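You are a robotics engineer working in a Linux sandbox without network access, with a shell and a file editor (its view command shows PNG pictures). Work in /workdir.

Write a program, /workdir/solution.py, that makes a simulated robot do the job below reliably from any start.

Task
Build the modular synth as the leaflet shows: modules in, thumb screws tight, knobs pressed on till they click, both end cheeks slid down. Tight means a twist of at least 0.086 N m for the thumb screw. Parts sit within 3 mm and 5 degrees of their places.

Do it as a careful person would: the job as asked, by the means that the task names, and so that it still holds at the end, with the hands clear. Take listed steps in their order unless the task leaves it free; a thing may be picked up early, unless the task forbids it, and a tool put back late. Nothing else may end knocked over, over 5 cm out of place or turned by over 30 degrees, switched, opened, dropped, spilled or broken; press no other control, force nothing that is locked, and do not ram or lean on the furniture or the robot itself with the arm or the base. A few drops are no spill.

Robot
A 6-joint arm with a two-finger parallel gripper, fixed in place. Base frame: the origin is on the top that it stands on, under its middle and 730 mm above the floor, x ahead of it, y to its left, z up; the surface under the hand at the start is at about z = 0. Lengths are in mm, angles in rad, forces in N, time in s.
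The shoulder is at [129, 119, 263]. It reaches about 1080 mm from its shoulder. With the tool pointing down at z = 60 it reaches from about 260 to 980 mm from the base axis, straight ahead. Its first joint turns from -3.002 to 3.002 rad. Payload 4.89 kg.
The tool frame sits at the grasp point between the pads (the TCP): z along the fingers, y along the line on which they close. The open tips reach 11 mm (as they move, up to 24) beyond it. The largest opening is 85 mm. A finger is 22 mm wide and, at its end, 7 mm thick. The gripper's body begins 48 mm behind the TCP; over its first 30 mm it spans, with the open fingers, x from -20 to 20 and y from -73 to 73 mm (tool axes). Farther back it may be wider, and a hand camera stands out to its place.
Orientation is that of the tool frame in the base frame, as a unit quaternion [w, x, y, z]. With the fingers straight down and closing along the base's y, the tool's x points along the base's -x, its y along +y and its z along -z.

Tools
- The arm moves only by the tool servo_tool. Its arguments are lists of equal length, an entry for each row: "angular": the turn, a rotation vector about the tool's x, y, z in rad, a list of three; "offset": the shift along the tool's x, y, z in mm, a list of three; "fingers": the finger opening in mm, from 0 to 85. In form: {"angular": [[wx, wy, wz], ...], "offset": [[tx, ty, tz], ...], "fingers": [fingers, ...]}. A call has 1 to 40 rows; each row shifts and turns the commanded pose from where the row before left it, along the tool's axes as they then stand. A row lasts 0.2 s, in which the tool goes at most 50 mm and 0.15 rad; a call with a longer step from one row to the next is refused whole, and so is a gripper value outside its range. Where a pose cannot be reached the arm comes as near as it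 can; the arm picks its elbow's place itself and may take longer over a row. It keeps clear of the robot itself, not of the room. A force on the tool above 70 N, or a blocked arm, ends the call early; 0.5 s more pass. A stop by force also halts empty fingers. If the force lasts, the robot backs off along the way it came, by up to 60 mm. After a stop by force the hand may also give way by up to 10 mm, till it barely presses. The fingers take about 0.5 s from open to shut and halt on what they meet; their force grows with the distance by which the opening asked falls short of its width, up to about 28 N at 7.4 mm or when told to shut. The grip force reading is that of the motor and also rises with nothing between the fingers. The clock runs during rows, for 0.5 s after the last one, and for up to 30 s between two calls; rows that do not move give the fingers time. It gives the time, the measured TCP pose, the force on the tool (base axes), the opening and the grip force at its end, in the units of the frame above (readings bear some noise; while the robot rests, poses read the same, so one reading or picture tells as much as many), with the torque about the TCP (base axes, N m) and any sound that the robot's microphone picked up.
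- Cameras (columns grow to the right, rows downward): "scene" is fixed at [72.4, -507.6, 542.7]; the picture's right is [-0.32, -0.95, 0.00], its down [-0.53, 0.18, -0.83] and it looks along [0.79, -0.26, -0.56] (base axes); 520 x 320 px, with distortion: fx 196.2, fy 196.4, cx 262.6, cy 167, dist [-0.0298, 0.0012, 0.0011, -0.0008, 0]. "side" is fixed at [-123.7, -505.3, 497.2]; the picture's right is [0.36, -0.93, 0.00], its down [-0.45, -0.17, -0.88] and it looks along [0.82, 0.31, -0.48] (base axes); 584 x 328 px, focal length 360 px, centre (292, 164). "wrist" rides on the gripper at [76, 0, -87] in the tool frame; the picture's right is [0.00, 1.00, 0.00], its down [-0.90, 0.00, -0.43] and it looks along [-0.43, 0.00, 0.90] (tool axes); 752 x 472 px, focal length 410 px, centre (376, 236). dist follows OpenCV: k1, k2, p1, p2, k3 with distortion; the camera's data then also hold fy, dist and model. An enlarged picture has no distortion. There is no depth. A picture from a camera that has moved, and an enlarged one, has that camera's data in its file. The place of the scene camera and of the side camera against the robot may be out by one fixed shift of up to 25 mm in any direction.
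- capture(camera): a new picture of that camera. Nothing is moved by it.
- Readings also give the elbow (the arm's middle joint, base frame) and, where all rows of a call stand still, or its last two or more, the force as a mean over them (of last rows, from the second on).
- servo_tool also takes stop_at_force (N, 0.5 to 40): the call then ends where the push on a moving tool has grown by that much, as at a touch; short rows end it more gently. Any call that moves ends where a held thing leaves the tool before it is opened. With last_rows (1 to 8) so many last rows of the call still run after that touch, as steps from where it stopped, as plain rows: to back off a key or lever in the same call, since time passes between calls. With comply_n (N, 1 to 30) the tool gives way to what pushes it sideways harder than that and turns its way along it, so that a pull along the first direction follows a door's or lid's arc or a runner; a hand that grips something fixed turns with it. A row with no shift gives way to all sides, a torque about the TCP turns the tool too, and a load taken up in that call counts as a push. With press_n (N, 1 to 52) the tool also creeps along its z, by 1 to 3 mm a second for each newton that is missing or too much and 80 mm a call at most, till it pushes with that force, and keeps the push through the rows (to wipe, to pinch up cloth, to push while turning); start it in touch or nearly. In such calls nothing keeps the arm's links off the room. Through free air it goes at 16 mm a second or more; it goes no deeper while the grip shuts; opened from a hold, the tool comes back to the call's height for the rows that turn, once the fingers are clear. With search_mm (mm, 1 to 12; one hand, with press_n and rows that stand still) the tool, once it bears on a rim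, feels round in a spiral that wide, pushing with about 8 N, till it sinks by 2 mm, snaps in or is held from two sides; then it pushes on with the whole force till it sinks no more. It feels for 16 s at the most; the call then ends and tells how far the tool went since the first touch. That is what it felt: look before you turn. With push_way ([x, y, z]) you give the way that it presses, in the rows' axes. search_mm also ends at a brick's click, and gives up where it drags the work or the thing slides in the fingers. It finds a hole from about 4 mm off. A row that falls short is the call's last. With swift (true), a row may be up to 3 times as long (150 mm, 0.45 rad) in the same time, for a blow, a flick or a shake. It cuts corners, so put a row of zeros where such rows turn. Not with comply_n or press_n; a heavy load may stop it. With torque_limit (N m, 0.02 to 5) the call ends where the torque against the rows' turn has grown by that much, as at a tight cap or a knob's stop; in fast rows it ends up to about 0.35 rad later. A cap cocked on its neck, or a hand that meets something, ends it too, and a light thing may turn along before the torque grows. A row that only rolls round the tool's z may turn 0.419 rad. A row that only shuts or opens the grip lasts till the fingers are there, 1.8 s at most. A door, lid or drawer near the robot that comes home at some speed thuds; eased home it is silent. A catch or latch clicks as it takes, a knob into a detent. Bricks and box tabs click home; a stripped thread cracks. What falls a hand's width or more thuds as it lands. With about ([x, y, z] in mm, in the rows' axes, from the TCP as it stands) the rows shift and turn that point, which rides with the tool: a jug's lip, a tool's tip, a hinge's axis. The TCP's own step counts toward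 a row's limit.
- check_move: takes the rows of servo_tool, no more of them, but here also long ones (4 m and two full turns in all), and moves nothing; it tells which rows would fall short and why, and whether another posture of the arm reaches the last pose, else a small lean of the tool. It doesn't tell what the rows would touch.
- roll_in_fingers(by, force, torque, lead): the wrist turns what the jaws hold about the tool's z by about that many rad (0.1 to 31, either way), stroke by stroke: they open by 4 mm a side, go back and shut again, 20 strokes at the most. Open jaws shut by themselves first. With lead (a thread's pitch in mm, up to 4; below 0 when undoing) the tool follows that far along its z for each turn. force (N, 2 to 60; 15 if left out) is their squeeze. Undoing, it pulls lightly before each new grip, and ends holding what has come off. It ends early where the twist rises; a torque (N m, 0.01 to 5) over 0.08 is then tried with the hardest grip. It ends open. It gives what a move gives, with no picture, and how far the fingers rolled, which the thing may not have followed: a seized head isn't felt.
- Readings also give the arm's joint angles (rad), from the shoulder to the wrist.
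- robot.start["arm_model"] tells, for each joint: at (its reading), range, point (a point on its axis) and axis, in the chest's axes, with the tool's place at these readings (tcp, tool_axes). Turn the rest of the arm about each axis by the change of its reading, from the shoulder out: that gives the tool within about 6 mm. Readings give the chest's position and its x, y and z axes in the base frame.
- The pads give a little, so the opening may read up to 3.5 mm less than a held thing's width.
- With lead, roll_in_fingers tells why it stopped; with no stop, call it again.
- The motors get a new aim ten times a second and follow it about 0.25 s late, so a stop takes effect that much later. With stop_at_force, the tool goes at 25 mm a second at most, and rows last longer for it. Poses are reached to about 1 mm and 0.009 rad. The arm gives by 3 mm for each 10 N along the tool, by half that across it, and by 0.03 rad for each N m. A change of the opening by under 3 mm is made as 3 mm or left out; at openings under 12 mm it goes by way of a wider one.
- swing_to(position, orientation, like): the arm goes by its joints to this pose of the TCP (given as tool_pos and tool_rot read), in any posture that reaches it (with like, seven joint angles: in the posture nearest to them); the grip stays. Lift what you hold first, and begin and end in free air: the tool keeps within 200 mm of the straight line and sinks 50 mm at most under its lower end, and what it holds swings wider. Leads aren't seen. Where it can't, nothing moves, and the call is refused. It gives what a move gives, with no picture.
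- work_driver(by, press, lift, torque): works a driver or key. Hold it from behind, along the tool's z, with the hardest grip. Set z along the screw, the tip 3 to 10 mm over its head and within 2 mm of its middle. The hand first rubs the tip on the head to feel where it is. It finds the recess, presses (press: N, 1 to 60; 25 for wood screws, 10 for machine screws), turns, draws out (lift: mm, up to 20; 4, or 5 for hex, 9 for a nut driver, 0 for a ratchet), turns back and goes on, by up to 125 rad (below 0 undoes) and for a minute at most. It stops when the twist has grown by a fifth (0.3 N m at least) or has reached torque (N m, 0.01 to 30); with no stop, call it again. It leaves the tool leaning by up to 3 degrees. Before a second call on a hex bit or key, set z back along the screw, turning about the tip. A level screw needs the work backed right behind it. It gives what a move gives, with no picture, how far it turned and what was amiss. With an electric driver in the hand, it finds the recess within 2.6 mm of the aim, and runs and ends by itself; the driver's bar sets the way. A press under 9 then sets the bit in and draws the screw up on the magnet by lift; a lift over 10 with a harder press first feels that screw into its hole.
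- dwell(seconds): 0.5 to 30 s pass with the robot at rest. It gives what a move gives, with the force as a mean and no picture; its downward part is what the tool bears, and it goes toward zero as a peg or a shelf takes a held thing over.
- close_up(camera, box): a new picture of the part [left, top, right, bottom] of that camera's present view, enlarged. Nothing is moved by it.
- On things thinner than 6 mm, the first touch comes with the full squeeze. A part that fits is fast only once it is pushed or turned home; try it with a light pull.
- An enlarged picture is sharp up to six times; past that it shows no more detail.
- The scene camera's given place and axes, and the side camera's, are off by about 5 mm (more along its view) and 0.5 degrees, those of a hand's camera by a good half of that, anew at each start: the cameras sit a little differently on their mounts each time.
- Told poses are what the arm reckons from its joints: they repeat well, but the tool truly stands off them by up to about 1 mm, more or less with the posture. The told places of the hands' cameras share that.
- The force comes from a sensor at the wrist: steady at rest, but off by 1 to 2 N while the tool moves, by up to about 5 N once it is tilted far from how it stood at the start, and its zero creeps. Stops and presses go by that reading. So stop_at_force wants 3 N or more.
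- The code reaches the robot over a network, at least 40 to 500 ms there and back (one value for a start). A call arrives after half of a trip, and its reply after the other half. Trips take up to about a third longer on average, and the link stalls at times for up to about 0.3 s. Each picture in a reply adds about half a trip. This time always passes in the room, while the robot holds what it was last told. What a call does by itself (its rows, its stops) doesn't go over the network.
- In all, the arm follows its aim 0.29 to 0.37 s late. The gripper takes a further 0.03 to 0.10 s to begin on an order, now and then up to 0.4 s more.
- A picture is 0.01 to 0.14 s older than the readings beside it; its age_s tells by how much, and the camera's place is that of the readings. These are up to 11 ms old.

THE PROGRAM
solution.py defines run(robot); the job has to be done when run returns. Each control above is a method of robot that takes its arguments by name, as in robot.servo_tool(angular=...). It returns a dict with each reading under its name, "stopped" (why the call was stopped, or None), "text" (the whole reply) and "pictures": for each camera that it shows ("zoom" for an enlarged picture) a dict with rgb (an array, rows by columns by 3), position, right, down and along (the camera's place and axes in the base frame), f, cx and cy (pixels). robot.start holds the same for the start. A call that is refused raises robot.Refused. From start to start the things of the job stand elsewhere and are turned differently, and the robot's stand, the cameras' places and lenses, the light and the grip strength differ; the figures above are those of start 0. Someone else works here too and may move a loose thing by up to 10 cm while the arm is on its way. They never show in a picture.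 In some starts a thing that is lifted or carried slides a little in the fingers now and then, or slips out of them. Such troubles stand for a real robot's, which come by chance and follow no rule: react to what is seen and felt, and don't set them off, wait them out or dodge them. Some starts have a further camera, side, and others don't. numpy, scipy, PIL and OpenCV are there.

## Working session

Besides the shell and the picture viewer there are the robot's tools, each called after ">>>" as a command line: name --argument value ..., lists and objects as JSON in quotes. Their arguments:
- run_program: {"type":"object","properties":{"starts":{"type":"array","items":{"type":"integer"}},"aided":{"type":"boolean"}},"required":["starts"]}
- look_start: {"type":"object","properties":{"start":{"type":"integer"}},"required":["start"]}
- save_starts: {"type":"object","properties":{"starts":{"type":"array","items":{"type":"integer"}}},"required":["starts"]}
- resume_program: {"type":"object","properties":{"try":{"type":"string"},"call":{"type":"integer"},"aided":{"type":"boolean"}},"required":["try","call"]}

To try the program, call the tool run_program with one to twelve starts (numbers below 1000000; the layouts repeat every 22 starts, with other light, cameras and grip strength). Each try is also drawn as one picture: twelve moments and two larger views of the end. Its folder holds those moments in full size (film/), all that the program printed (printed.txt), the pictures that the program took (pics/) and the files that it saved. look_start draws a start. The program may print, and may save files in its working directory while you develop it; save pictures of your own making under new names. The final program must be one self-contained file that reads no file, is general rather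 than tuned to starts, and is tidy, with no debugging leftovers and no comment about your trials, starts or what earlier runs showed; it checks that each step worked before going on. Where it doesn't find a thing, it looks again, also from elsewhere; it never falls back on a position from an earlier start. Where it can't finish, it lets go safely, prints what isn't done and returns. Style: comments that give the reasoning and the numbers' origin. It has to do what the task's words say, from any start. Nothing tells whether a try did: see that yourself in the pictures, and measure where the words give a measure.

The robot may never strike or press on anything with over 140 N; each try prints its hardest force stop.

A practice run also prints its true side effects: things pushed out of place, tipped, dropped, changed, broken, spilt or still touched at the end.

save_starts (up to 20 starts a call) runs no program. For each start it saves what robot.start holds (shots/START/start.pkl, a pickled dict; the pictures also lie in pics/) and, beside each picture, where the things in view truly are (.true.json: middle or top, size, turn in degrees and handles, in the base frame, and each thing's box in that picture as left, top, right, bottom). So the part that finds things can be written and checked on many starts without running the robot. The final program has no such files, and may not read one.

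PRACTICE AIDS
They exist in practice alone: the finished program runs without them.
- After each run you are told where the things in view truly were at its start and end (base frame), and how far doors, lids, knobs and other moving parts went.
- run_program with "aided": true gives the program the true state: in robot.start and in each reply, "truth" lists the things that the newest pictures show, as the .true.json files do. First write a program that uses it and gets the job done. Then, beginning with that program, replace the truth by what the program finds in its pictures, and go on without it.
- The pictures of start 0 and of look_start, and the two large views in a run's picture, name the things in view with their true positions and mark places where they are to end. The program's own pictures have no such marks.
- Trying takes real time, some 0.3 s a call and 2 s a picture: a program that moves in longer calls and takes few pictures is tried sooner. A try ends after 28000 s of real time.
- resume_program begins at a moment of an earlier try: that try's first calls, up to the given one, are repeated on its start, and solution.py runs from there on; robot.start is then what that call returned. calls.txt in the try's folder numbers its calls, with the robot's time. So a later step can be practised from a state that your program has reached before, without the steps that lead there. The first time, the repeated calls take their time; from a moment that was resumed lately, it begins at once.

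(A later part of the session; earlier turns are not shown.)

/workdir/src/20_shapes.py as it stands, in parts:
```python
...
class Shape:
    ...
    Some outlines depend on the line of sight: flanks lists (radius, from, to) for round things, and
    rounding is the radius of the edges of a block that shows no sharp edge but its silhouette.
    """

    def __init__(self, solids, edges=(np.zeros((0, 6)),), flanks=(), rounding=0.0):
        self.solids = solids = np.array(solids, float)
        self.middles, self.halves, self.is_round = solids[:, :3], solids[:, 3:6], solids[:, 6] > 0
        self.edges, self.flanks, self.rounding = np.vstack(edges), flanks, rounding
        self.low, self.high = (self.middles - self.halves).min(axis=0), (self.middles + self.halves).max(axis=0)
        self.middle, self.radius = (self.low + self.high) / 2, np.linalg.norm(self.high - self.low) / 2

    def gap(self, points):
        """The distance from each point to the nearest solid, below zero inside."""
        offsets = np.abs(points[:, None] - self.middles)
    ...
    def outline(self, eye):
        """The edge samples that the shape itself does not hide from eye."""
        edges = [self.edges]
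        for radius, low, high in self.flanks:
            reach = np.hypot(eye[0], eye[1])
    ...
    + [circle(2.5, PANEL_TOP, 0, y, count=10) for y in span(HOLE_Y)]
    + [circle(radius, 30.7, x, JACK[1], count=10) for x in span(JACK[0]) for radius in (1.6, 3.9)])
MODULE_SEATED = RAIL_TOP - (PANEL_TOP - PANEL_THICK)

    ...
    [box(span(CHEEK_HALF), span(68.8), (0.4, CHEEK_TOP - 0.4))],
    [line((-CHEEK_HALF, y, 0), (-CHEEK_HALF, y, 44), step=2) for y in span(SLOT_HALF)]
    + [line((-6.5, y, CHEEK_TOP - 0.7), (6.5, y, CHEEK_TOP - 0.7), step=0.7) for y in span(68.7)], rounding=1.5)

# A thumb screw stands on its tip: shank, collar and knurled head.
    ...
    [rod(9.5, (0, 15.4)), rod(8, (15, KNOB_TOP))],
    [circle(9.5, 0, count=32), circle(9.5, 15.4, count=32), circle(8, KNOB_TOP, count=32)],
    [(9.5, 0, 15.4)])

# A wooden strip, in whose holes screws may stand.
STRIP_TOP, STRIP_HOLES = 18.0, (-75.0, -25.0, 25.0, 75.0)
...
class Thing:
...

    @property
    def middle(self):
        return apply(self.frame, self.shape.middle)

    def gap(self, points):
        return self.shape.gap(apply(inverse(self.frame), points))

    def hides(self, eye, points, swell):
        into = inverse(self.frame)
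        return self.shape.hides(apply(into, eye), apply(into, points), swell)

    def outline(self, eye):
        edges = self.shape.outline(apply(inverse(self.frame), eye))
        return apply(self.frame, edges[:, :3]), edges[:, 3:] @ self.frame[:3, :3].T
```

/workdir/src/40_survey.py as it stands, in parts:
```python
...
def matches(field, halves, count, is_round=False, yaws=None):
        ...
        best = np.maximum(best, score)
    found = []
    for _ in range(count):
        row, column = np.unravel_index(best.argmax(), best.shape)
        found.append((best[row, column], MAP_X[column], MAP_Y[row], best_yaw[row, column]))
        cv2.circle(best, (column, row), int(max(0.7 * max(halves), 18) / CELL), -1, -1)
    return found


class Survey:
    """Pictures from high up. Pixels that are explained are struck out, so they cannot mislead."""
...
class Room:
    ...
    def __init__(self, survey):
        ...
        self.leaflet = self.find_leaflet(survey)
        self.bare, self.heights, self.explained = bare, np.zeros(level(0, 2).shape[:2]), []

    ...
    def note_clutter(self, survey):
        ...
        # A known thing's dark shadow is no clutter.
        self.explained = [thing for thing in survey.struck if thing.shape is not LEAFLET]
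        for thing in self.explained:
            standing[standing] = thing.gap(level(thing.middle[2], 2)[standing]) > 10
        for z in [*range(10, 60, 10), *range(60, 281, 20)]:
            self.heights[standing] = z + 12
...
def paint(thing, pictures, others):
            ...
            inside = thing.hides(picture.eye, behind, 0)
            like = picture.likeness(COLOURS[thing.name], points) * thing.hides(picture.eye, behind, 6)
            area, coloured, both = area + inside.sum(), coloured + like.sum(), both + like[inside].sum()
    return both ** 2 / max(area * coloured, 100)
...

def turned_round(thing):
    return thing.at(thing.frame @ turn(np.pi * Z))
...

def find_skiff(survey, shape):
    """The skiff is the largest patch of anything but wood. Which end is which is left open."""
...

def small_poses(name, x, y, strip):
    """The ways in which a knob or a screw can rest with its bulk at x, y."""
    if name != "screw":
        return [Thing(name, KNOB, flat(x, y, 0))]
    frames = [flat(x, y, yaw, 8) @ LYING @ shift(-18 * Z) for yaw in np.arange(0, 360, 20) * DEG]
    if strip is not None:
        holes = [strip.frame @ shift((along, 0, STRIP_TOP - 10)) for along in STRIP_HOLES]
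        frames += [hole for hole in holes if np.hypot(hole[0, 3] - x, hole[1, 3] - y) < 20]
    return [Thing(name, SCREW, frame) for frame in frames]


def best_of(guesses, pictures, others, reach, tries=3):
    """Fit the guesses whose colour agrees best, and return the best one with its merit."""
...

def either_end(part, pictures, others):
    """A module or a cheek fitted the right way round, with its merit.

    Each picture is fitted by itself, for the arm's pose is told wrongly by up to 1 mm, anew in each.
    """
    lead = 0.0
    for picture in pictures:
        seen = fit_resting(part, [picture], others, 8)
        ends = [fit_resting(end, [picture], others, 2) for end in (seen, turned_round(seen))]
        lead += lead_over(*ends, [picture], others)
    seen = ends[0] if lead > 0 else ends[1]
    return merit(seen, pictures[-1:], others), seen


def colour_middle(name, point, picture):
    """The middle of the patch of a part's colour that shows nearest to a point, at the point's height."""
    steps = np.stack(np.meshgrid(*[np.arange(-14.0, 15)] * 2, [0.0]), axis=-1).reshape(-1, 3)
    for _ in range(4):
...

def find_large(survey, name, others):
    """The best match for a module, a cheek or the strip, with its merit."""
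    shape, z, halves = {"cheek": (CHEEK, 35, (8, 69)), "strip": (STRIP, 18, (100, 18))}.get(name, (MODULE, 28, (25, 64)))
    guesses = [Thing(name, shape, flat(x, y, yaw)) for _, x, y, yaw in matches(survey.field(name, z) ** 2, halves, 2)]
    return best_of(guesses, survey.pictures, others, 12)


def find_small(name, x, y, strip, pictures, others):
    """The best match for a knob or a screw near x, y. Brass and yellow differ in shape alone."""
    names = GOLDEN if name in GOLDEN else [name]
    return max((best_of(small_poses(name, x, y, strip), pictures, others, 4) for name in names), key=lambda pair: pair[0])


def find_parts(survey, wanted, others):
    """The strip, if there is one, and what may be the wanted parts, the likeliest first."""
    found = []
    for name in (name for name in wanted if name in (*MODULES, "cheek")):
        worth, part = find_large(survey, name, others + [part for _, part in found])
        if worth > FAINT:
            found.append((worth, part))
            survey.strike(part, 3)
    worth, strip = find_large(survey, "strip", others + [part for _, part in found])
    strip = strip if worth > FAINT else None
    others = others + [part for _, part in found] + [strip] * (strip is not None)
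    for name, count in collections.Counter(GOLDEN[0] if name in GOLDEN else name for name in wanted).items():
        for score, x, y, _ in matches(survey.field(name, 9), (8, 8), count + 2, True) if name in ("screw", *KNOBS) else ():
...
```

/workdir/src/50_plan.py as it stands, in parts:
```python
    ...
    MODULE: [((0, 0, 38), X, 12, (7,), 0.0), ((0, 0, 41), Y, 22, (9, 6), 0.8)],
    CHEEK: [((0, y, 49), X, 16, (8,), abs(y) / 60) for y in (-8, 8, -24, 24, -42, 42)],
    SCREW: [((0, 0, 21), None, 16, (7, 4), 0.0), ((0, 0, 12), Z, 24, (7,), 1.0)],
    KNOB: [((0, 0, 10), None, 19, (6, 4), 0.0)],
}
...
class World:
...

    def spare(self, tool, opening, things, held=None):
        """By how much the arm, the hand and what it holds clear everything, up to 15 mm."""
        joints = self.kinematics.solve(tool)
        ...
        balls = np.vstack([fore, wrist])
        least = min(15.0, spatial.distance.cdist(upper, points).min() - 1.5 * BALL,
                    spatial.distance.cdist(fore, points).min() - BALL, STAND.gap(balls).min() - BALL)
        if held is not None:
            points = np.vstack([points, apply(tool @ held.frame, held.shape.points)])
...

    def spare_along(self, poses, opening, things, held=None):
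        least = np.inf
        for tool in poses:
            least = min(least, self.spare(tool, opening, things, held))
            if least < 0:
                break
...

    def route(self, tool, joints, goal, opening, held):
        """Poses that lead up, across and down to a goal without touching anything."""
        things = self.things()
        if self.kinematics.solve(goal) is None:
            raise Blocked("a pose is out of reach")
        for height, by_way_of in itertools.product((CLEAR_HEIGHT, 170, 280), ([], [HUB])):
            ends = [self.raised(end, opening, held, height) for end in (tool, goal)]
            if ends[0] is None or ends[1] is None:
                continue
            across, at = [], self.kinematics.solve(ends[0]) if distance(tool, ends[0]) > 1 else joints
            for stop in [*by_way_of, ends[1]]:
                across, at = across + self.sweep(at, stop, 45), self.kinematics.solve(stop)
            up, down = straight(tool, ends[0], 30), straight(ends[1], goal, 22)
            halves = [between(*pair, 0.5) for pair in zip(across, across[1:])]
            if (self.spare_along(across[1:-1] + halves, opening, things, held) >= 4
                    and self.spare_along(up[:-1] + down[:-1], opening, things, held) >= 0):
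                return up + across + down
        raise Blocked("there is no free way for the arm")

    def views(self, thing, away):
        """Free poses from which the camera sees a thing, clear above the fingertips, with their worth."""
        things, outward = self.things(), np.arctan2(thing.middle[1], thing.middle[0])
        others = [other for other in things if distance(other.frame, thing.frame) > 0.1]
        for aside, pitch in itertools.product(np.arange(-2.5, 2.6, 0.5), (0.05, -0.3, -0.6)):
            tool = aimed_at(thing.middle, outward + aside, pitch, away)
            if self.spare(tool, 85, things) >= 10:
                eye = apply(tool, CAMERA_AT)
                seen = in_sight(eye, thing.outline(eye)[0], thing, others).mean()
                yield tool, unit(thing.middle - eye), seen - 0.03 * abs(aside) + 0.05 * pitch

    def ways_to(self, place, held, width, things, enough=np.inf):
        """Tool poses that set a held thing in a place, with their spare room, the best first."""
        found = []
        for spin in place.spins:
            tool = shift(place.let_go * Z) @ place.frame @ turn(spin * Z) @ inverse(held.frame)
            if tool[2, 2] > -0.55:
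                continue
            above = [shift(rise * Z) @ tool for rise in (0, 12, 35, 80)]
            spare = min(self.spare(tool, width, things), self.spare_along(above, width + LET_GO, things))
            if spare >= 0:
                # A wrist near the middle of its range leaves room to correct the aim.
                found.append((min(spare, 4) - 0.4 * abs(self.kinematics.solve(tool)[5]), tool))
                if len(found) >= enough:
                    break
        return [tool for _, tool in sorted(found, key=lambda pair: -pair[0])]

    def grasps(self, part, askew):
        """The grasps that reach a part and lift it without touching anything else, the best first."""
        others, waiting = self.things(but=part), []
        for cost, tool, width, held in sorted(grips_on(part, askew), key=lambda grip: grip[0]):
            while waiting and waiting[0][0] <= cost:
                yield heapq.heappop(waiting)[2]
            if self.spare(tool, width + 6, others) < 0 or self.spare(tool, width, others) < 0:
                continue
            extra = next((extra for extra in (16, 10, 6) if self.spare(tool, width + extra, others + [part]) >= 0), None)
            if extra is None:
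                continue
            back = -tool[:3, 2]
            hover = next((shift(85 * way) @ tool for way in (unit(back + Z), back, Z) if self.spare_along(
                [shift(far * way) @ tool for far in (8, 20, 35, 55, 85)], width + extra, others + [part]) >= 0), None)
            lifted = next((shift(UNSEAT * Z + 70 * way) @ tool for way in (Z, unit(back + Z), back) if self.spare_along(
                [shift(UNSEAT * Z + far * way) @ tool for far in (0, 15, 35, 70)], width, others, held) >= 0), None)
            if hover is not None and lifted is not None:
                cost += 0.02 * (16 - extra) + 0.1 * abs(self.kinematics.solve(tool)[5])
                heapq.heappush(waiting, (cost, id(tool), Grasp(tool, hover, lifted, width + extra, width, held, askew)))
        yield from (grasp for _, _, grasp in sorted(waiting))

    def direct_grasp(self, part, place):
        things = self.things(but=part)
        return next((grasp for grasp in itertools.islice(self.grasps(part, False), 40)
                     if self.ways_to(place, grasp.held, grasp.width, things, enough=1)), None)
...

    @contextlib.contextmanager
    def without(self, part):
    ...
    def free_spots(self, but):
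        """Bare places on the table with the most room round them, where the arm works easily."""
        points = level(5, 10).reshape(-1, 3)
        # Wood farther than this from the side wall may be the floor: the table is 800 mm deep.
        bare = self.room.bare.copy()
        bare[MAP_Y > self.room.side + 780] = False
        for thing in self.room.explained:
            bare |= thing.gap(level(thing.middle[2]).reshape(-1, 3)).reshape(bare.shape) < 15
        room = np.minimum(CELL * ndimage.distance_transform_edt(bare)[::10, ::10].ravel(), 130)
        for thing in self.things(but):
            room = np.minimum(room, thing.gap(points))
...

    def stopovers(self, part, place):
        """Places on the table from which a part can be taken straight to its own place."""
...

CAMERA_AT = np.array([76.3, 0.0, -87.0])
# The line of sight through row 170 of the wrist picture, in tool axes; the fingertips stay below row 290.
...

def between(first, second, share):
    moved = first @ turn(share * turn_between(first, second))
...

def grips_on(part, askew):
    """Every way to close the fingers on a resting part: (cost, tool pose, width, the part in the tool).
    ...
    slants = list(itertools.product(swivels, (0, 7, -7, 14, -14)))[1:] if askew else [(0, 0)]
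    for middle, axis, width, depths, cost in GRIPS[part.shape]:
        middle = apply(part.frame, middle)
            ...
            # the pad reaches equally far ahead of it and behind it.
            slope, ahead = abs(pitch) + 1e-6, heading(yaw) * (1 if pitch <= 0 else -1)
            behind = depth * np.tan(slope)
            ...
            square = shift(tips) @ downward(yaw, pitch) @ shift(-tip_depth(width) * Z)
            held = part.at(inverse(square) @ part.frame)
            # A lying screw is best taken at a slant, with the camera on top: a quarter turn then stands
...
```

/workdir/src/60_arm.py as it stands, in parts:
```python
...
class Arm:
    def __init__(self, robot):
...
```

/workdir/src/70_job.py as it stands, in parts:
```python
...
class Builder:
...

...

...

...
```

```bash
cd /workdir && cat >> t12.py <<'E'
b=restore('runs/022_start16/state_0335_build.pkl'); W=b.world; seat=next(s for s in b.seats if s not in W.filled); p=min((p for p in W.loose),key=lambda p:np.linalg.norm(p.middle[:2]-(953,-366)))
g,st=W.relay(p,W.place_of(seat)); W.loose.remove(p); t=W.ways_to(st,g.held,16,W.things())[0]; print(t)
for h in (0,70,140):
    for o in (24,85): print(h,o,why(W,shift(h*Z)@t,o))
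E
python t12.py | tail -10
```

```text
[[ -0.06  -1.    -0.08 420.15]
 [ -0.59   0.09  -0.81 -38.4 ]
 [  0.81   0.    -0.59  24.96]
 [  0.     0.     0.     1.  ]]
0 24 sp 0.5 up 238 fore 0 stand 111 j [ 0.06  0.73  2.4   2.92  2.5  -1.31]
0 85 sp 0.5 up 238 fore 0 stand 111 j [ 0.06  0.73  2.4   2.92  2.5  -1.31]
70 24 sp 0.5 up 231 fore 0 stand 153 j [ 0.06  0.48  2.42  2.7   2.5  -1.31]
70 85 sp 0.5 up 231 fore 0 stand 153 j [ 0.06  0.48  2.42  2.7   2.5  -1.31]
140 24 sp 0.5 up 234 fore 0 stand 198 j [ 0.06  0.25  2.4   2.45  2.5  -1.31]
140 85 sp 0.5 up 227 fore 0 stand 198 j [ 0.06  0.25  2.4   2.45  2.5  -1.31]
```

```bash
cd /workdir && cp -r src v/src_022 && cat > e2.py <<'E'
from ed import *
# ---- arm: tracking of the commanded pose, loss detection
sub(AR,'''        self.aimed = aimed if arrived else self.tool
''','''        # The arm stands within half a step of its commanded pose; any more is an error of the tracking.
        ahead = inverse(self.tool) @ aimed if arrived else pose()
        self.aimed = self.tool @ shift(np.clip(ahead[:3, 3], -0.6, 0.6)) @ turn(np.clip(turn_between(pose(), ahead), -0.005, 0.005))
''')
sub(AR,'''        if self.held is not None and self.width < self.held_width - 4:
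''','''        # Even a module's panel or a screw's shank would keep the fingers 2 mm apart.
        if self.held is not None and self.width < 1.2:
''')
sub(AR,"only follows in steps of 1 mm. Keeping","only follows in steps of 1 mm and\n        # 0.009 rad. Keeping")
sub(AR,"Keeping\n        # track of it","Keeping track of it")
# ---- shapes
sub(SH,'''    rounding is the radius of the edges of a block that shows no sharp edge but its silhouette.
    """

    def __init__(self, solids, edges=(np.zeros((0, 6)),), flanks=(), rounding=0.0):''','''    rounding is the radius of the edges of a block that shows no sharp edge but its silhouette. The
    edges in under lie in deep shadow unless the thing has toppled and is seen from its side or below.
    """

    def __init__(self, solids, edges=(np.zeros((0, 6)),), flanks=(), rounding=0.0, under=()):''')
sub(SH,"self.edges, self.flanks, self.rounding = np.vstack(edges), flanks, rounding","self.edges, self.flanks, self.rounding, self.under = np.vstack(edges), flanks, rounding, under")
sub(SH,'''np.linalg.norm(self.high - self.low) / 2
''','''np.linalg.norm(self.high - self.low) / 2
        self.bulk = np.average(self.middles, axis=0, weights=self.halves.prod(axis=1))
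''')
sub(SH,'''        edges = [self.edges]
''','''        edges = [self.edges, *(self.under if unit(eye - self.middle)[2] < 0.4 else ())]
''')
sub(SH,'''for x in span(JACK[0]) for radius in (1.6, 3.9)])
''','''for x in span(JACK[0]) for radius in (1.6, 3.9)],
    under=[oblong(span(21.7), span(49.7), z) for z in (0.3, PANEL_TOP - PANEL_THICK)] + [oblong(span(5.7), span(10.7), 47.2)]
    + [line((x, y, 1), (x, y, 25)) for x in span(21.6) for y in span(49.6)])
''')
sub(SH,'''for y in span(SLOT_HALF)]
''','''for y in span(SLOT_HALF)]
    + [line((-CHEEK_HALF, -SLOT_HALF, 46), (-CHEEK_HALF, SLOT_HALF, 46), step=2)]
''')
sub(SH,"circle(8, KNOB_TOP, count=32)],","circle(8, KNOB_TOP, count=32), circle(3.2, 0, count=24)],")
sub(SH,'''# A wooden strip,''','''

def resting(shape, degrees, axis=Y):
    """A shape's pose on the table when it is tipped over by so much, with its bulk above the origin."""
    tipped = turn(degrees * DEG * axis)
    x, y, _ = apply(tipped, shape.bulk)
    return shift((-x, -y, -apply(tipped, shape.points)[:, 2].min())) @ tipped


# How each part can come to rest, by stages. From the first it can be taken to its seat, and each other
# one is a quarter turn of the hand or less from the one before. The angles follow from the solids.
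RESTS = {
    MODULE: [[resting(MODULE, angle) for angle in angles] for angles in ((0,), span(83), (*span(134.5), 180))],
    CHEEK: [[resting(CHEEK, 0)], [resting(CHEEK, angle, X) for angle in span(90)],
            [resting(CHEEK, angle) for angle in (*span(90), 180)]],
    SCREW: [[resting(SCREW, angle)] for angle in (90, 180)],
    KNOB: [[resting(KNOB, angle)] for angle in (0, 90, 180)],
}

# A wooden strip,''')
sub(SH,'''    def gap(self, points):
        return self.shape.gap(''','''    @property
    def bulk(self):
        return apply(self.frame, self.shape.bulk)

    @property
    def points(self):
        return apply(self.frame, self.shape.points)

    @property
    def stage(self):
        """At which stage of RESTS a part is. One that leans on something is past them all."""
        up = self.frame[2, :3]
        up = np.array([-np.hypot(up[0], up[1]), 0, up[2]]) if self.shape.flanks else up
        stages = [stage for stage, rests in enumerate(RESTS[self.shape]) for rest in rests if rest[2, :3] @ up > 0.99]
        return 0 if up[2] > 0.99 else min(stages, default=len(RESTS[self.shape]))

    def gap(self, points):
        return self.shape.gap(''')
# ---- planner
sub(PL,'''    CHEEK: [((0, y, 49), X, 16, (8,), abs(y) / 60) for y in (-8, 8, -24, 24, -42, 42)],''','''    CHEEK: [((0, y, 49), X, 16, (8,), abs(y) / 60) for y in (-8, 8, -24, 24, -42, 42)],''')
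sub(PL,'''    KNOB: [((0, 0, 10), None, 19, (6, 4), 0.0)],''','''    KNOB: [((0, 0, 10), None, 19, (6, 4), 0.0), ((0, 0, 8.5), Z, 17, (7,), 1.0)],''')
sub(PL,'''    def spare(self, tool, opening, things, held=None):
        """By how much the arm, the hand and what it holds clear everything, up to 15 mm."""''','''    def spare(self, tool, opening, things, held=None, ease=0.0):
        """By how much the arm, the hand and what it holds clear everything, up to 15 mm.

        The robot keeps clear of itself anyway, so on the way it may come closer to itself by ease.
        """''')
sub(PL,'''        least = min(15.0, spatial.distance.cdist(upper, points).min() - 1.5 * BALL,
                    spatial.distance.cdist(fore, points).min() - BALL, STAND.gap(balls).min() - BALL)
''','''        own = min(spatial.distance.cdist(upper, points).min() - BALL / 2, spatial.distance.cdist(fore, points).min(),
                  STAND.gap(balls).min())
        least = min(15.0, own - BALL + ease)
''')
sub(PL,'''    def spare_along(self, poses, opening, things, held=None):''','''    def spare_along(self, poses, opening, things, held=None, ease=0.0):''')
sub(PL,"self.spare(tool, opening, things, held))\n            if least","self.spare(tool, opening, things, held, ease))\n            if least")
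cut(PL,'    def route(','    def views(','''    def route(self, tool, joints, goal, opening, held):
        """Poses that lead up, across and down to a goal without touching anything."""
        things = self.things()
        if self.kinematics.solve(goal) is None:
            raise Blocked("a pose is out of reach")
        # Where the hand starts among things, it is enough that rising makes matters no worse.
        at_start = min(self.spare(tool, opening, things, held, 5) - 1, 0)
        for height in (CLEAR_HEIGHT, 170, 280):
            first, last = (self.raised(end, opening, held, height) for end in (tool, goal))
            if first is None or last is None:
                continue
            up, down = straight(tool, first, 30), straight(last, goal, 22)
            if (min((self.spare(row, opening, things, held, 5) for row in up), default=0) < at_start
                    or self.spare_along(down[:-1], opening, things, held, 5) < 0):
                continue
            # A slanting hand that spins would sweep its camera through the forearm; an upright one does not.
            for stops in ([last], [righted(last), last], [righted(first), righted(last), last], [HUB, last]):
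                starts = [self.kinematics.solve(stop) for stop in [first, *stops]]
                starts[0] = starts[0] if up else joints
                if any(start is None for start in starts):
                    continue
                across = [row for start, stop in zip(starts, stops) for row in self.sweep(start, stop, 45)]
                halves = [between(*pair, 0.5) for pair in zip(across, across[1:])]
                if self.spare_along(across[1:-1] + halves, opening, things, held, 9) >= 4:
                    return up + across + down
        raise Blocked("there is no free way for the arm")

''')
sub(PL,'''def between(first''','''def righted(tool):
    """The pose with the same TCP and the fingers swung straight down."""
    axis = np.cross(tool[:3, 2], -Z)
    return twisted(tool, tool[:3, 3], np.r_[0, 0, 0, unit(axis) * np.arccos(np.clip(-tool[2, 2], -1, 1))])


def between(first''')
cut(PL,'    def ways_to(','    @contextlib','''    def ways_to(self, place, held, width, things, enough=np.inf):
        """Tool poses that set a held thing in a place, with their spare room, the best first."""
        found, hand = [], hand_at(round(width))
        for tool in poses_for(place, held):
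            # A small part that was turned over may have to fall the last bit, for the fingers end lower.
            rise = max(place.let_go, 0.3 - (apply(tool, hand.points)[:, 2] - hand.room).min())
            tool = shift(rise * Z) @ tool
            above = [shift(height * Z) @ tool for height in (0, 12, 35, 80)]
            spare = -1 if rise > 12 else min(self.spare(tool, width, things), self.spare_along(above, width + LET_GO, things))
            if spare >= 0:
                # A wrist near the middle of its range leaves room to correct the aim.
                found.append((min(spare, 4) - 0.4 * abs(self.kinematics.solve(tool)[5]) - rise, tool))
                if len(found) >= enough:
                    break
        return [tool for _, tool in sorted(found, key=lambda pair: -pair[0])]

    def grasps(self, part, askew, place=None):
        """The grasps that reach a part and lift it without touching anything else, the best first.

        With a place, only those that can turn the part as it has to lie there.
        """
        others, waiting = self.things(but=part), []
        for cost, tool, width, held in sorted(grips_on(part, askew), key=lambda grip: grip[0]):
            while waiting and waiting[0][0] <= cost:
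                yield heapq.heappop(waiting)[2]
            if place and next(poses_for(place, held), None) is None:
                continue
            if self.spare(tool, width + 6, others) < 0 or self.spare(tool, width, others) < 0:
                continue
            extra = next((extra for extra in (16, 10, 6) if self.spare(tool, width + extra, others + [part]) >= 0), None)
            if extra is None:
                continue
            back = -tool[:3, 2]
            hover = next((shift(85 * way) @ tool for way in (unit(back + Z), back, Z) if self.spare_along(
                [shift(far * way) @ tool for far in (8, 20, 35, 55, 85)], width + extra, others + [part]) >= 0), None)
            lifted = next((shift(UNSEAT * Z + 70 * way) @ tool for way in (Z, unit(back + Z), back) if self.spare_along(
                [shift(UNSEAT * Z + far * way) @ tool for far in (0, 15, 35, 70)], width, others, held) >= 0), None)
            if hover is not None and lifted is not None:
                cost += 0.02 * (16 - extra) + 0.1 * abs(self.kinematics.solve(tool)[5])
                heapq.heappush(waiting, (cost, id(tool), Grasp(tool, hover, lifted, width + extra, width, held, askew)))
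        yield from (grasp for _, _, grasp in sorted(waiting))

    def direct_grasp(self, part, place):
        things = self.things(but=part)
        grasps = itertools.islice(self.grasps(part, False, place), 40 if part.stage == 0 else 0)
        return next((grasp for grasp in grasps if self.ways_to(place, grasp.held, grasp.width, things, enough=1)), None)

    def any_grasps(self, part, place=None):
        return itertools.chain(self.grasps(part, False, place), self.grasps(part, True, place))

''')
cut(PL,'    def stopovers(','CAMERA_AT = ','''    def stopovers(self, shape, rest, spots):
        """Places on the table, at the spots that have room enough, for a shape that rests in one way."""
        turns = [0] if shape.flanks and abs(rest[2, 2]) > 0.9 else [0, 1, -1, 2, -2, 3, -3, 4]
        spins = np.arange(12) * np.pi / 6 if shape.flanks else [0.0]
        return [Place(flat(x, y, np.arctan2(y, x) + (4 + eighths) * np.pi / 4) @ rest, 1.0, spins)
                for x, y, room in spots for eighths in turns if room > shape.radius + 5]

    def leads_on(self, part, place, stopover):
        """Whether a part at a stopover could be taken to its place, or else be turned to an earlier stage."""
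        with self.without(part):
            part = part.at(stopover.frame)
            if part.stage == 0:
                return self.direct_grasp(part, place) is not None
            return any(self.moves(part, part.stage - 1, [(*part.bulk[:2], np.inf)], 3))

    def moves(self, part, stage, spots, tries):
        """Pairs of a grasp and a stopover at which it can leave a part resting at a stage."""
        things = self.things(but=part)
        for rest in RESTS[part.shape][stage]:
            stopovers = self.stopovers(part.shape, rest, spots)
            grasps = list(itertools.islice(self.any_grasps(part, stopovers[0]), tries)) if stopovers else []
            for stopover in stopovers:
                able = (grasp for grasp in grasps if self.ways_to(stopover, grasp.held, grasp.width, things, enough=1))
                yield from ((grasp, stopover) for grasp in itertools.islice(able, 1))

    def relay(self, part, place):
        """A grasp and a stopover that bring a part as much nearer to its place as one move can, or None."""
        spots = self.free_spots(part)
        moves = (move for stage in range(len(RESTS[part.shape]))[:part.stage + 1] for move in self.moves(part, stage, spots, 12))
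        return next((move for move in moves if self.leads_on(part, place, move[1])), None)

    def last_resorts(self, part):
        """Places on the table for a part that is to be set down just as it hangs in the hand."""
        hanging = shift(-np.r_[part.middle[:2], part.points[:, 2].min()]) @ part.frame
        for (x, y, _), yaw in itertools.product(self.free_spots(None), np.array([0, 1, -1, 2]) * np.pi / 2):
            yield Place(flat(x, y, yaw) @ hanging, 1.0, [0.0])


''')
sub(PL,'''def grips_on(part, askew):''','''def poses_for(place, held):
    """The tool poses that have a held thing in a place, with the hand slanting by 57 degrees at most."""
    return (tool for spin in place.spins if (tool := place.frame @ turn(spin * Z) @ inverse(held.frame))[2, 2] < -0.55)


def grip_across(part):
    """A grip like those of GRIPS across the middle of a long part, however it lies."""
    points, across = apply(part.frame, part.shape.points[abs(part.shape.points[:, 1]) < PAD_HALF + 1]), unit(np.cross(part.frame[:3, 1], Z))
    aside = points @ across
    # The pads have to reach down to the widest place on either side.
    height = min(points[side * aside > (side * aside).max() - 4, 2].mean() for side in (-1, 1))
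    middle = part.middle + ((aside.min() + aside.max()) / 2 - part.middle @ across) * across + (height - part.middle[2]) * Z
    return apply(inverse(part.frame), middle), across @ part.frame[:3, :3], np.ptp(aside), (7, 3), 1.0


def grips_on(part, askew):''')
cut(PL,'    for middle, axis, width, depths, cost in GRIPS','            slope, ahead','''    toppled = not is_round and part.stage > 0 and abs(axes[2, 1]) < 0.7
    for middle, axis, width, depths, cost in GRIPS[part.shape] + ([grip_across(part)] if toppled else []):
        middle, across = apply(part.frame, middle), unit(np.cross(axes[:, 2], Z)) if axis is None else axes @ axis
        if abs(across[2]) > 0.5:
            continue
        yaws = np.arctan2(across[1], across[0]) + np.array([-0.5, 0.5]) * np.pi
        yaws = np.arange(24) * np.pi / 12 if axis is None and upright else yaws
        depths = np.minimum(depths[:1] if askew else depths, middle[2] - 1)
        for yaw, pitch, depth in itertools.product(yaws, PITCHES, dict.fromkeys(depths)):
            # The pad's lowest corner ends depth under the grip's middle, and at the middle's height
            # the pad reaches equally far ahead of it and behind it.
''')
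sub(PL,'''            held = part.at(inverse(square) @ part.frame)
''','''            # The hand rolls with a part that leans sideways.
            square = twisted(square, middle, np.r_[0, 0, 0, np.cross(square[:3, 1], across) * (square[:3, 1] @ across) * (axis is not None)])
            held = part.at(inverse(square) @ part.frame)
''')
sub(PL,"(depths[0] - depth)","(depths[0] - depth)")
# ---- job
sub(JO,'''        part, world = self.arm.carried, self.world
        self.put_down(itertools.chain(world.stopovers(part, world.place_of(seat)), world.last_resorts(part)))''','''        part, world = self.arm.carried, self.world
        stopovers = world.stopovers(part.shape, RESTS[part.shape][0][0], world.free_spots(None))
        good = (stopover for stopover in stopovers if world.leads_on(part, world.place_of(seat), stopover))
        self.put_down(itertools.chain(good, world.last_resorts(part)))''')
sub(JO,'''        # At worst another part is moved out of the way, and this one is set down twice.
        for _ in range(4):''','''        # At worst another part is moved out of the way, and this one is set down at every stage of RESTS.
        for _ in range(6):''')
sub(JO,'''        if abs(arm.width - grasp.width) > (9 if grasp.askew else 2.5):''','''        # A part that lies askew or has toppled may turn between the pads, and only needs to be held.
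        low, high = (7, grasp.width + 9) if grasp.askew or part.stage else (grasp.width - 2.5, grasp.width + 2.5)
        if not low < arm.width < high:''')
cut(JO,'    def measure_skiff(','    def hand_over(','''    def refit(self, seat, picture):
        """Refit the skiff, and the module that a seat belongs to."""
        world = self.world
        others = world.around_assembly()
        seen = fit(world.assembly, [picture], others, [[4, 0, 0, 0, 0, 0], [0, 4, 0, 0, 0, 0], [0, 0, 0, 0, 0, 0.02]],
                   world.seated(seat).middle, reach=4)
        if support(seen, [picture], others) < SURE:
            raise Lost("the skiff is no longer where it was")
        world.skiff = world.skiff.at(seen.frame)
        if seat.host:
            module = fit_resting(world.seated(seat.host), [picture], world.things(but=seat.host), reach=1.5)
            world.offsets[seat.host] = inverse(world.skiff.frame) @ module.frame @ inverse(seat.host.frame)

    def measure_skiff(self, seat):
        """Measure a seat and what the hand holds in one picture, so that they share its errors."""
        arm = self.arm
        picture = arm.picture(self.world.seated(seat.host or seat), *[arm.carried] if arm.held else [], margin=15)
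        if arm.held:
            self.measure_held(picture)
        self.refit(seat, picture)

    def measure_hole(self, seat):
        """Where a screw's hole shows, from where it was thought to be, while the tip rests beside it.

        The camera sees a held screw at a flat slant, at which height and distance cannot be told apart.
        With the tip and the hole in one plane, a picture gives the step between them all the same.
        """
        arm, world = self.arm, self.world
        picture = arm.picture(arm.carried, margin=12)
        self.measure_held(picture)
        module, tip = world.seated(seat.host), arm.carried.frame[:3, 3]
        sight, above = tip - picture.eye, apply(inverse(module.frame), tip)[2] - PANEL_TOP
        if abs(above) > 2.5:
            raise Trouble(f"the screw's tip met something {above:.0f} mm above the panel")
        guess = module.at(shift(above * sight / sight[2]) @ module.frame)
        seen = fit(guess, [picture], world.things(but=seat.host), [[2, 0, 0, 0, 0, 0], [0, 2, 0, 0, 0, 0]], reach=2)
        return seen.middle - module.middle

    def aim(self, seat, offset, near=None):
        """The tool pose, turned like the present one, that has the held part at an offset from its seat."""
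        arm, frame = self.arm, self.world.seated(seat).frame @ shift(offset)
        if seat.shape.flanks:
            frame = frame @ turn(yaw_of(inverse(frame) @ (arm.aimed if near is None else near) @ arm.held.frame) * Z)
        return frame @ inverse(arm.held.frame)

    def lower(self, seat, miss):
        """Try to lower the held part into its seat. If it lands on something else, lift it off again."""
        arm, ((outward, meets), *_, (_, last)) = self.arm, seat.way
        arm.along(self.aim(seat, (outward, 0, meets + 5)), step=10, touch=2 * TOUCH)
        self.measure_skiff(seat)
        # A part that ends on something is sent 2 mm farther, so that the touch tells when it is there.
        stops = [self.aim(seat, (x + miss[0], miss[1], z)) for x, z in [(outward, meets + 3), *seat.way[:-1], (0, last or -2)]]
        arm.along(stops[0], step=4)
        arm.along(*stops[1:], step=1.5, touch=2.5 * TOUCH)
        self.measure_held(arm.picture(arm.carried))
        height = (inverse(self.world.seated(seat).frame) @ arm.carried.frame)[2, 3]
        if height > last + 2.5:
            arm.rise(meets + 5 - height, 4)
        return height <= last + 2.5

    def thread(self, seat, miss):
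        """Try to stand the held screw in its hole. If it lands on the rim, lift it off again."""
        arm, ((_, meets), (_, last)) = self.arm, seat.way
        arm.along(self.aim(seat, (BESIDE, 0, meets + 5)), step=10, touch=2 * TOUCH)
        if not arm.along(self.aim(seat, (BESIDE, 0, meets - 4)), step=1.5, touch=TOUCH):
            raise Trouble("the screw's tip does not find the panel")
        error, panel = shift(self.measure_hole(seat)), arm.carried.frame[2, 3]
        arm.along(shift(3 * Z) @ arm.aimed, error @ self.aim(seat, (*miss, meets + 3)), step=4)
        arm.along(error @ self.aim(seat, (*miss, last - 1)), step=1.5, touch=1.5 * TOUCH)
        # On the rim of the rail's hole, the tip gets up to 3.2 mm under the panel's top.
        depth = panel - arm.carried.frame[2, 3]
        if depth < 3.9:
            arm.rise(depth + 5, 4)
        return depth >= 3.9

    def insert(self, seat):
        """Bring the held part into its seat and let go."""
        arm, world = self.arm, self.world
        ways = world.ways_to(world.place_of(seat), arm.held, arm.held_width, world.things())
        if not ways:
            raise Trouble(f"the {seat.name} cannot be put in as it is held")
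        outward, meets = seat.way[0]
        self.travel(self.aim(seat, (outward, 0, meets + 40), ways[0]))
        self.measure_skiff(seat)
        attempt = self.thread if seat.shape is SCREW else self.lower
        if not any(attempt(seat, miss) for miss in PROBES):
            raise Trouble(f"the {seat.label} does not go in")
        self.let_go()
        world.filled.append(seat)

    def measure_seated(self, seat):
        """How far above its seat a part is. Raises Lost if it is not there."""
        world = self.world
        self.find_view(world.seated(seat), lambda sight: min(np.hypot(*sight[:2]), 0.7))
        pictures = [self.arm.picture(world.seated(seat.host or seat), margin=25)]
        if seat.host:
            self.refit(seat, pictures[0])
        part, others, rise = world.seated(seat), world.things(but=seat), seat.way[-1][1] / 2
        seen = fit(part.at(shift(rise * Z) @ part.frame), pictures, others,
                   [[0, 0, rise + 3, 0, 0, 0], [0.5, 0, 0, 0, 0, 0], [0, 0.5, 0, 0, 0, 0]], reach=rise + 3)
        if merit(seen, pictures, others) < FAINT:
            world.filled.remove(seat)
            raise Lost(f"the {seat.label} is not in its place")
        return seen.frame[2, 3] - part.frame[2, 3]

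''')
cut(JO,'    def look_at(','    # ---- finding','''    def find_view(self, thing, liking, nearest=250):
        """Go to the free place that shows a thing best, and whose line of sight is liked most."""
        for away in nearest * np.array([1, 1.3, 1.7]):
            views = list(self.world.views(thing, away))
            if views:
                return self.travel(max(views, key=lambda view: view[2] + liking(view[1]))[0], 85.0)
        raise Trouble(f"there is no place to look at the {thing.name} from")

    def look_at(self, thing, liking=lambda sight: 0.0, nearest=250):
        self.find_view(thing, liking, nearest)
        return self.arm.picture(thing, margin=14)

''')
cut(JO,'        if part.shape.flanks:\n            # A round','        if worth < SURE:\n            part.name = "clutter"','''        worth, seen = 1.0, part
        if part.shape.flanks:
            # A round thing may have rolled a little.
            worth, seen = max((find_small(name, x, y, world.strip, pictures, others)
                               for x, y, _ in (part.bulk, colour_middle(name, part.bulk, pictures[0]))), key=lambda pair: pair[0])
        if seen.shape is KNOB and seen.stage == 1:
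            # Only a look along a knob on its side tells which end has the bore.
            pictures = [self.look_at(seen, lambda sight: abs(sight @ seen.frame[:3, 2]))]
        if worth >= SURE and seen.shape is not SCREW:
            worth, seen = either_end(seen, pictures, others)
''')
# ---- survey
cut(SU,'LYING = ','def best_of(','''def small_poses(name, x, y, strip):
    """The ways in which a knob or a screw can rest with its bulk at x, y, in lists of like ones."""
    shape = SCREW if name == "screw" else KNOB
    ways = [[flat(x, y, yaw) @ rest for yaw in np.arange(0, 360, 20 if abs(rest[2, 2]) < 0.9 else 360) * DEG] for [rest] in RESTS[shape]]
    if shape is SCREW and strip is not None:
        holes = [strip.frame @ shift((along, 0, STRIP_TOP - 10)) for along in STRIP_HOLES]
        ways += [[hole] for hole in holes if np.hypot(hole[0, 3] - x, hole[1, 3] - y) < 20]
    return [[Thing(name, shape, frame) for frame in frames] for frames in ways]


''')
cut(SU,'def either_end(','def colour_middle(','''def either_end(part, pictures, others):
    """A part whose outline is the same from both ends, fitted the right way round, with its merit.

    Each picture is fitted by itself, for the arm's pose is told wrongly by up to 1 mm, anew in each.
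    """
    axes = {MODULE: [Z], CHEEK: [Z, X, Y], KNOB: [X]}[part.shape]
    # Parts seldom land upside down, so it takes a few samples more to believe that.
    leads = np.array([4.0 * (end.stage == 0) for end in (part, *(turned_round(part, axis) for axis in axes))])
    for picture in pictures:
        seen = fit_resting(part, [picture], others, 8)
        ends = [fit_resting(end, [picture], others, 2) for end in (seen, *(turned_round(seen, axis) for axis in axes))]
        leads += [evidence(end, [picture], others) for end in ends]
    seen = ends[leads.argmax()]
    return merit(seen, pictures[-1:], others), seen


''')
cut(SU,'def turned_round(','def find_skiff(','''def turned_round(thing, axis=Z):
    """A thing turned by half a turn about one of its own axes, through its middle."""
    return thing.at(twisted(thing.frame, thing.middle, np.r_[0, 0, 0, np.pi * thing.frame[:3, :3] @ axis]))


def evidence(thing, pictures, others):
    """How many more of a thing's edge samples are borne out than the 0.3 that chance would bear out."""
    return (borne_out(thing, pictures, others) - 0.3).sum()


''')
sub(JO,"lead_over(end, turned_round(end), pictures, []) if world.modules else hole_depth(end, pictures))","evidence(end, pictures, []) if world.modules else hole_depth(end, pictures))")
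cut(SU,'def find_large(','def find_parts(','''def find_large(survey, name, others):
    """The best match for an upright module, cheek or strip, with its merit."""
    shape, z, halves = {"cheek": (CHEEK, 35, (8, 69)), "strip": (STRIP, 18, (100, 18))}.get(name, (MODULE, 28, (25, 64)))
    guesses = [Thing(name, shape, flat(x, y, yaw)) for _, x, y, yaw in matches(survey.field(name, z) ** 2, halves, 2)]
    return best_of(guesses, survey.pictures, others, 12)


def find_toppled(survey, name, others):
    """The best match for a module or a cheek that rests in any other way, with its merit."""
    shape, found = CHEEK if name == "cheek" else MODULE, []
    for rest in itertools.chain(*RESTS[shape][1:]):
        size = np.ptp(apply(rest, shape.points), axis=0)
        field = survey.field(name if shape is CHEEK else None, 0.6 * size[2]) ** 2
        guesses = [Thing(name, shape, flat(x, y, yaw) @ rest) for _, x, y, yaw in matches(field, 0.47 * size[:2], 2)]
        found.append(best_of(guesses, survey.pictures, others, 12, tries=1))
    return max(found, key=lambda pair: pair[0])


def find_small(name, x, y, strip, pictures, others):
    """The best match for a knob or a screw near x, y. Brass and yellow differ in shape alone."""
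    ways = [guesses for name in (GOLDEN if name in GOLDEN else [name]) for guesses in small_poses(name, x, y, strip)]
    return max((best_of(guesses, pictures, others, 4) for guesses in ways), key=lambda pair: pair[0])


''')
sub(SU,'''    found = []
    for name in (name for name in wanted if name in (*MODULES, "cheek")):
        worth, part = find_large(survey, name, others + [part for _, part in found])
        if worth > FAINT:
            found.append((worth, part))
            survey.strike(part, 3)
    worth, strip = find_large(survey, "strip", others + [part for _, part in found])
    strip = strip if worth > FAINT else None
''','''    found, missing = [], []
    for name in (name for name in wanted if name in (*MODULES, "cheek")):
        worth, part = find_large(survey, name, others + [part for _, part in found])
        if worth > SURE:
            found.append((worth, part))
            survey.strike(part, 3)
        else:
            missing.append((worth, part))
    worth, strip = find_large(survey, "strip", others + [part for _, part in found])
    strip = strip if worth > FAINT else None
    if strip:
        survey.strike(strip)
    for upright in missing:
        worth, part = max(upright, find_toppled(survey, upright[1].name, others + [part for _, part in found]), key=lambda pair: pair[0])
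        if worth > FAINT:
            found.append((worth, part))
            survey.strike(part, 3)
''')
sub(SU,'''            like = picture.likeness(COLOURS[thing.name], points) * thing.hides(picture.eye, behind, 6)
''','''            # A toppled module shows its bare can rather than its panel.
            plain = thing.shape is MODULE and thing.frame[2, 2] < 0.7
            like = abs(plain - picture.likeness(COLOURS["table" if plain else thing.name], points))
            like *= thing.hides(picture.eye, behind, 6)
''')
E
python e2.py && grep -n "strike(strip)" -B8 -A22 src/40_survey.py | sed -n 1,45p
```

```text
261-        if worth > SURE:
262-            found.append((worth, part))
263-            survey.strike(part, 3)
264-        else:
265-            missing.append((worth, part))
266-    worth, strip = find_large(survey, "strip", others + [part for _, part in found])
267-    strip = strip if worth > FAINT else None
268-    if strip:
269:        survey.strike(strip)
270-    for upright in missing:
271-        worth, part = max(upright, find_toppled(survey, upright[1].name, others + [part for _, part in found]), key=lambda pair: pair[0])
272-        if worth > FAINT:
273-            found.append((worth, part))
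274-            survey.strike(part, 3)
275-    others = others + [part for _, part in found] + [strip] * (strip is not None)
276-    for name, count in collections.Counter(GOLDEN[0] if name in GOLDEN else name for name in wanted).items():
277-        for score, x, y, _ in matches(survey.field(name, 9), (8, 8), count + 2, True) if name in ("screw", *KNOBS) else ():
278-            worth, part = find_small(name, x, y, strip, survey.pictures, others) if score > 0.2 else (0, None)
279-            if worth > FAINT:
280-                found.append((worth, part))
281-    parts = [part for _, part in sorted(found, key=lambda pair: -pair[0])]
282-    for thing in parts + [strip] * (strip is not None):
283-        survey.strike(thing, 3)
284-    return strip, parts
```

```bash
cd /workdir && python - <<'E'
from ed import *
sub(SU,'''    if strip:
        survey.strike(strip)
''','')
sub(SU,"matches(field, 0.47 * size[:2], 2)]","matches(field, 0.47 * size[:2], 3)]")
E
cat > t13.py <<'E'
# odd rests: offline planner test
from t7 import *
rng=np.random.default_rng(int(sys.argv[1]))
for s in map(int,sys.argv[1:]):
    W=world_of(s); out=[]; seats=list_seats(); home=HUB
    for seat in seats:
        part=next((p for p in W.loose if p.name==seat.name),None)
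        if part is None: W.filled.append(seat); continue
        if rng.random()<(.6 if seat.shape is not KNOB else .35):
            st=rng.integers(1,len(RESTS[part.shape])); rest=RESTS[part.shape][st][rng.integers(len(RESTS[part.shape][st]))]
            for k in range(30):
                cand=part.at(flat(*part.bulk[:2]+rng.normal(0,8+2*k,2),rng.uniform(0,6.3))@rest)
                if all(o.gap(cand.points).min()>1 for o in W.things(but=part)) and cand.points[:,0].max()<W.room.far and cand.points[:,1].min()>W.room.side: break
            part.frame=cand.frame; tag=f'{seat.name[:3]}{np.degrees(np.arccos(part.frame[2,2])):.0f}:'; t0=time.time(); place=W.place_of(seat)
            for k in range(6):
                if W.direct_grasp(part,place): tag+='ok'; break
                p=part; plan=W.relay(p,place)
                if not plan:
                    for o in W.blockers(part):
                        plan=W.relay(o,W.place_of(next(x for x in seats if x.name==o.name and x not in W.filled)))
                        if plan: p=o; tag+='B'; break
                if not plan: tag+=f'FAIL{np.round(part.middle[:2])}'; break
                g=plan[0]; 
                try:
                    W.route(home,W.kinematics.solve(home),g.hover,g.opening,None)
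                    with W.without(p):
                        t=W.ways_to(plan[1],g.held,g.width,W.things())[0]; W.route(g.lifted,W.kinematics.solve(g.lifted),shift(30*Z)@t,g.width,g.held)
                except Trouble: tag+='NOROUTE'
                drop=(t@g.held.frame)[2,3]-plan[1].frame[2,3]
                p.frame=plan[1].frame; tag+=f"{np.degrees(np.arccos(min(1,-g.tool[2,2]))):.0f}{'a'*g.askew}/{np.degrees(np.arccos(min(1,-t[2,2]))):.0f}d{drop:.0f}>s{p.stage} "
            out.append(tag+f'({time.time()-t0:.0f}s)')
        W.loose.remove(part); W.filled.append(seat)
    print(s,' | '.join(out),flush=True)
E
nproc; (for s in "0 1 2" "3 4 5" "6 7 8" "9 10 11 12"; do python t7.py $s & done; wait) 2>&1 | cut -c1-260
```

```text
2
3 osc:0 fil:24 env:0 amp:0 scr:35 scr:45 scr:0>54(10s) scr:24>54(11s) red:0 red:0 yel:0 yel:35 blu:12 blu:0 whi:45 whi:0 che:45a>0(10s) che:0 41
0 osc:0 fil:12 env:0 amp:0 scr:54 scr:12e>54(12s) scr:45>54(11s) scr:35 red:0 red:12 yel:0 yel:0 blu:12 blu:25a>0(12s) whi:24 whi:0 che:0 che:0 45
9 osc:0 fil:0 env:45a>0(13s) amp:0 scr:0 scr:12>45(10s) scr:12>45(11s) scr:12>45(10s) red:12 red:12 yel:0 yel:24 blu:12 blu:0 whi:0 whi:14a>0(18s) che:0 che:0 72
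4 osc:0 fil:0 env:0 amp:0 scr:54 scr:35 scr:54>54(11s) scr:37a>54(11s) red:0 red:0 yel:24 yel:0 blu:24 blu:0 whi:0 whi:0 che:0 che:0 31
6 osc:0 fil:54a>0(12s) env:35a>0(11s) amp:0 scr:24>54(10s) scr:24e>54(11s) scr:45>54(9s) scr:35>54(10s) red:35 red:0 yel:0 yel:0 blu:0 blu:0 whi:0 whi:0 che:0 che:0 75
1 osc:0 fil:37a>0(12s) env:0 amp:0 scr:35 scr:35 scr:24>54(10s) scr:54 red:0 red:[cheek 24>]45a>0(33s) yel:0 yel:0 blu:0 blu:0 whi:0 whi:0 che:0 che:0 66
5 osc:0 fil:12a>0(11s) env:0 amp:0 scr:35 scr:45 scr:24>54(9s) scr:FAIL[ 870. -537.](11s) red:0 red:24 yel:0 yel:24 blu:0 blu:0 whi:0 whi:0 che:12 che:0 42
10 osc:0 fil:24 env:0 amp:35 scr:0 scr:45>54(11s) scr:54>54(10s) scr:12e>54(11s) red:0 red:0 yel:0 yel:35 blu:0 blu:0 whi:0 whi:0 che:0 che:0 44
7 osc:0 fil:0 env:0 amp:0 scr:24a>54(11s) scr:54 scr:45 scr:24>54(10s) red:0 red:37a>0(10s) yel:0 yel:0 blu:0 blu:12 whi:0 whi:0 che:12 che:0 42
11 osc:0 fil:0 env:35 amp:0 scr:54 scr:24>54(8s) scr:35 scr:35e>54(7s) red:0 red:24 yel:0 yel:0 blu:24 blu:12 whi:0 whi:24 che:0 che:0 23
2 osc:0 fil:54 env:24 amp:0 scr:14ae>54(10s) scr:45 scr:35 scr:45 red:0 red:0 yel:0 yel:0 blu:0 blu:0 whi:36a>0(11s) whi:0 che:0 che:0 30
8 osc:0 fil:12 env:12 amp:0 scr:24>35(8s) scr:54 scr:24>35(8s) scr:35>35(7s) red:0 red:35 yel:24 yel:0 blu:0 blu:0 whi:0 whi:0 che:0 che:0 29
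12 osc:0 fil:0 env:45a>0(6s) amp:0 scr:12>54 scr:54 scr:45 scr:35 red:35 red:0 yel:0 yel:0 blu:12 blu:12 whi:24 whi:0 che:0 che:0 14
```

```bash
cd /workdir && (for s in "0 1" "2 3" "4 5" "6 7"; do timeout 550 python t13.py $s & done; wait) 2>&1 | cut -c1-700
```

```text
/workdir/t13.py:14: RuntimeWarning: invalid value encountered in arccos
  part.frame=cand.frame; tag=f'{seat.name[:3]}{np.degrees(np.arccos(part.frame[2,2])):.0f}:'; t0=time.time(); place=W.place_of(seat)
```

```bash
cd /workdir && python - <<'E'
from ed import *
cut(PL,'''        points = level(5, 10).reshape(-1, 3)''','''        for thing in self.things(but):''','''        points = level(5, 10).reshape(-1, 3)
        # Wood farther than this from the side wall may be the floor: the table is 800 mm deep.
        bare = self.room.bare & (MAP_Y < self.room.side + 780)[:, None]
        room = np.minimum(CELL * ndimage.distance_transform_edt(bare)[::10, ::10].ravel(), 130)
''')
sub(SU,'''        self.explained = [thing for thing in survey.struck if thing.shape is not LEAFLET]
        for thing in self.explained:
            standing[standing] = thing.gap(level(thing.middle[2], 2)[standing]) > 10
''','''        for thing in (thing for thing in survey.struck if thing.shape is not LEAFLET):
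            standing[standing] = thing.gap(level(thing.middle[2], 2)[standing]) > 10
            # The table under it will be bare once it is taken away.
            self.bare[~self.bare] = thing.gap(level(thing.middle[2])[~self.bare]) < 15
''')
sub(SU,"self.bare, self.heights, self.explained = bare, np.zeros(level(0, 2).shape[:2]), []","self.bare, self.heights = bare, np.zeros(level(0, 2).shape[:2])")
s=open('t7.py').read()
s=s.replace("R.explained=W.loose+[W.skiff,W.strip]; return W","""R.bare=R.bare.copy()
    for t in W.loose+[W.skiff,W.strip]:
        m=~R.bare&(np.linalg.norm(level(0)[...,:2]-t.middle[:2],axis=2)<t.shape.radius+20); R.bare[m]=t.gap(level(t.middle[2])[m])<15
    return W""")
open('t7.py','w').write(s)
s=open('t13.py').read()
s=s.replace("out.append(tag+f'({time.time()-t0:.0f}s)')","print(s,tag+f'({time.time()-t0:.0f}s)',flush=True)").replace("    print(s,' | '.join(out),flush=True)\n","").replace("np.arccos(part.frame[2,2])","np.arccos(np.clip(part.frame[2,2],-1,1))")
open('t13.py','w').write(s)
E
export OMP_NUM_THREADS=1 OPENBLAS_NUM_THREADS=1; timeout 200 python t13.py 0 & OMP_NUM_THREADS=1 timeout 200 python t13.py 2; wait
```

```text
0 fil83:B24/24d1>s0 B12/12d1>s0 B0/0d1>s0 FAIL[ 968. -212.](68s)
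2 osc83:B0/0d1>s0 B45/45d1>s0 B0/0d1>s0 B0/0d1>s0 B0/0d1>s0 B0/0d1>s0 (72s)
0 scr180:B0/0d1>s0 B0/0d1>s0 B0/0d1>s0 B0/0d1>s0 B0/0d1>s0 B0/0d1>s0 (22s)
0 scr180:B0/0d1>s0 FAIL[ 680. -323.](6s)
2 env134:B0/0d1>s0 B0/0d1>s0 B0/0d1>s0 B0/0d1>s0 B0/0d1>s0 B0/0d1>s0 (37s)
0 scr180:B0/0d1>s0 B0/0d1>s0 B0/0d1>s0 B0/0d1>s0 B0/0d1>s0 B0/0d1>s0 (24s)
0 red90:B12/12d1>s0 B0/0d1>s0 B0/0d1>s0 B0/0d1>s0 B0/0d1>s0 B0/0d1>s0 (49s)
2 amp134:B0/0d1>s0 B0/0d1>s0 B0/0d1>s0 B0/0d1>s0 B0/0d1>s0 B0/0d1>s0 (63s)
0 whi180:FAIL[ 411. -488.](9s)
0 che180:35/55d1>s1 45/45d1>s0 ok(2s)
0 che90:45/45d1>s1 45/45d1>s0 ok(1s)
2 scr180:B0/0d1>s0 B0/0d1>s0 B0/0d1>s0 B0/0d1>s0 B0/0d1>s0 B0/0d1>s0 (23s)
```

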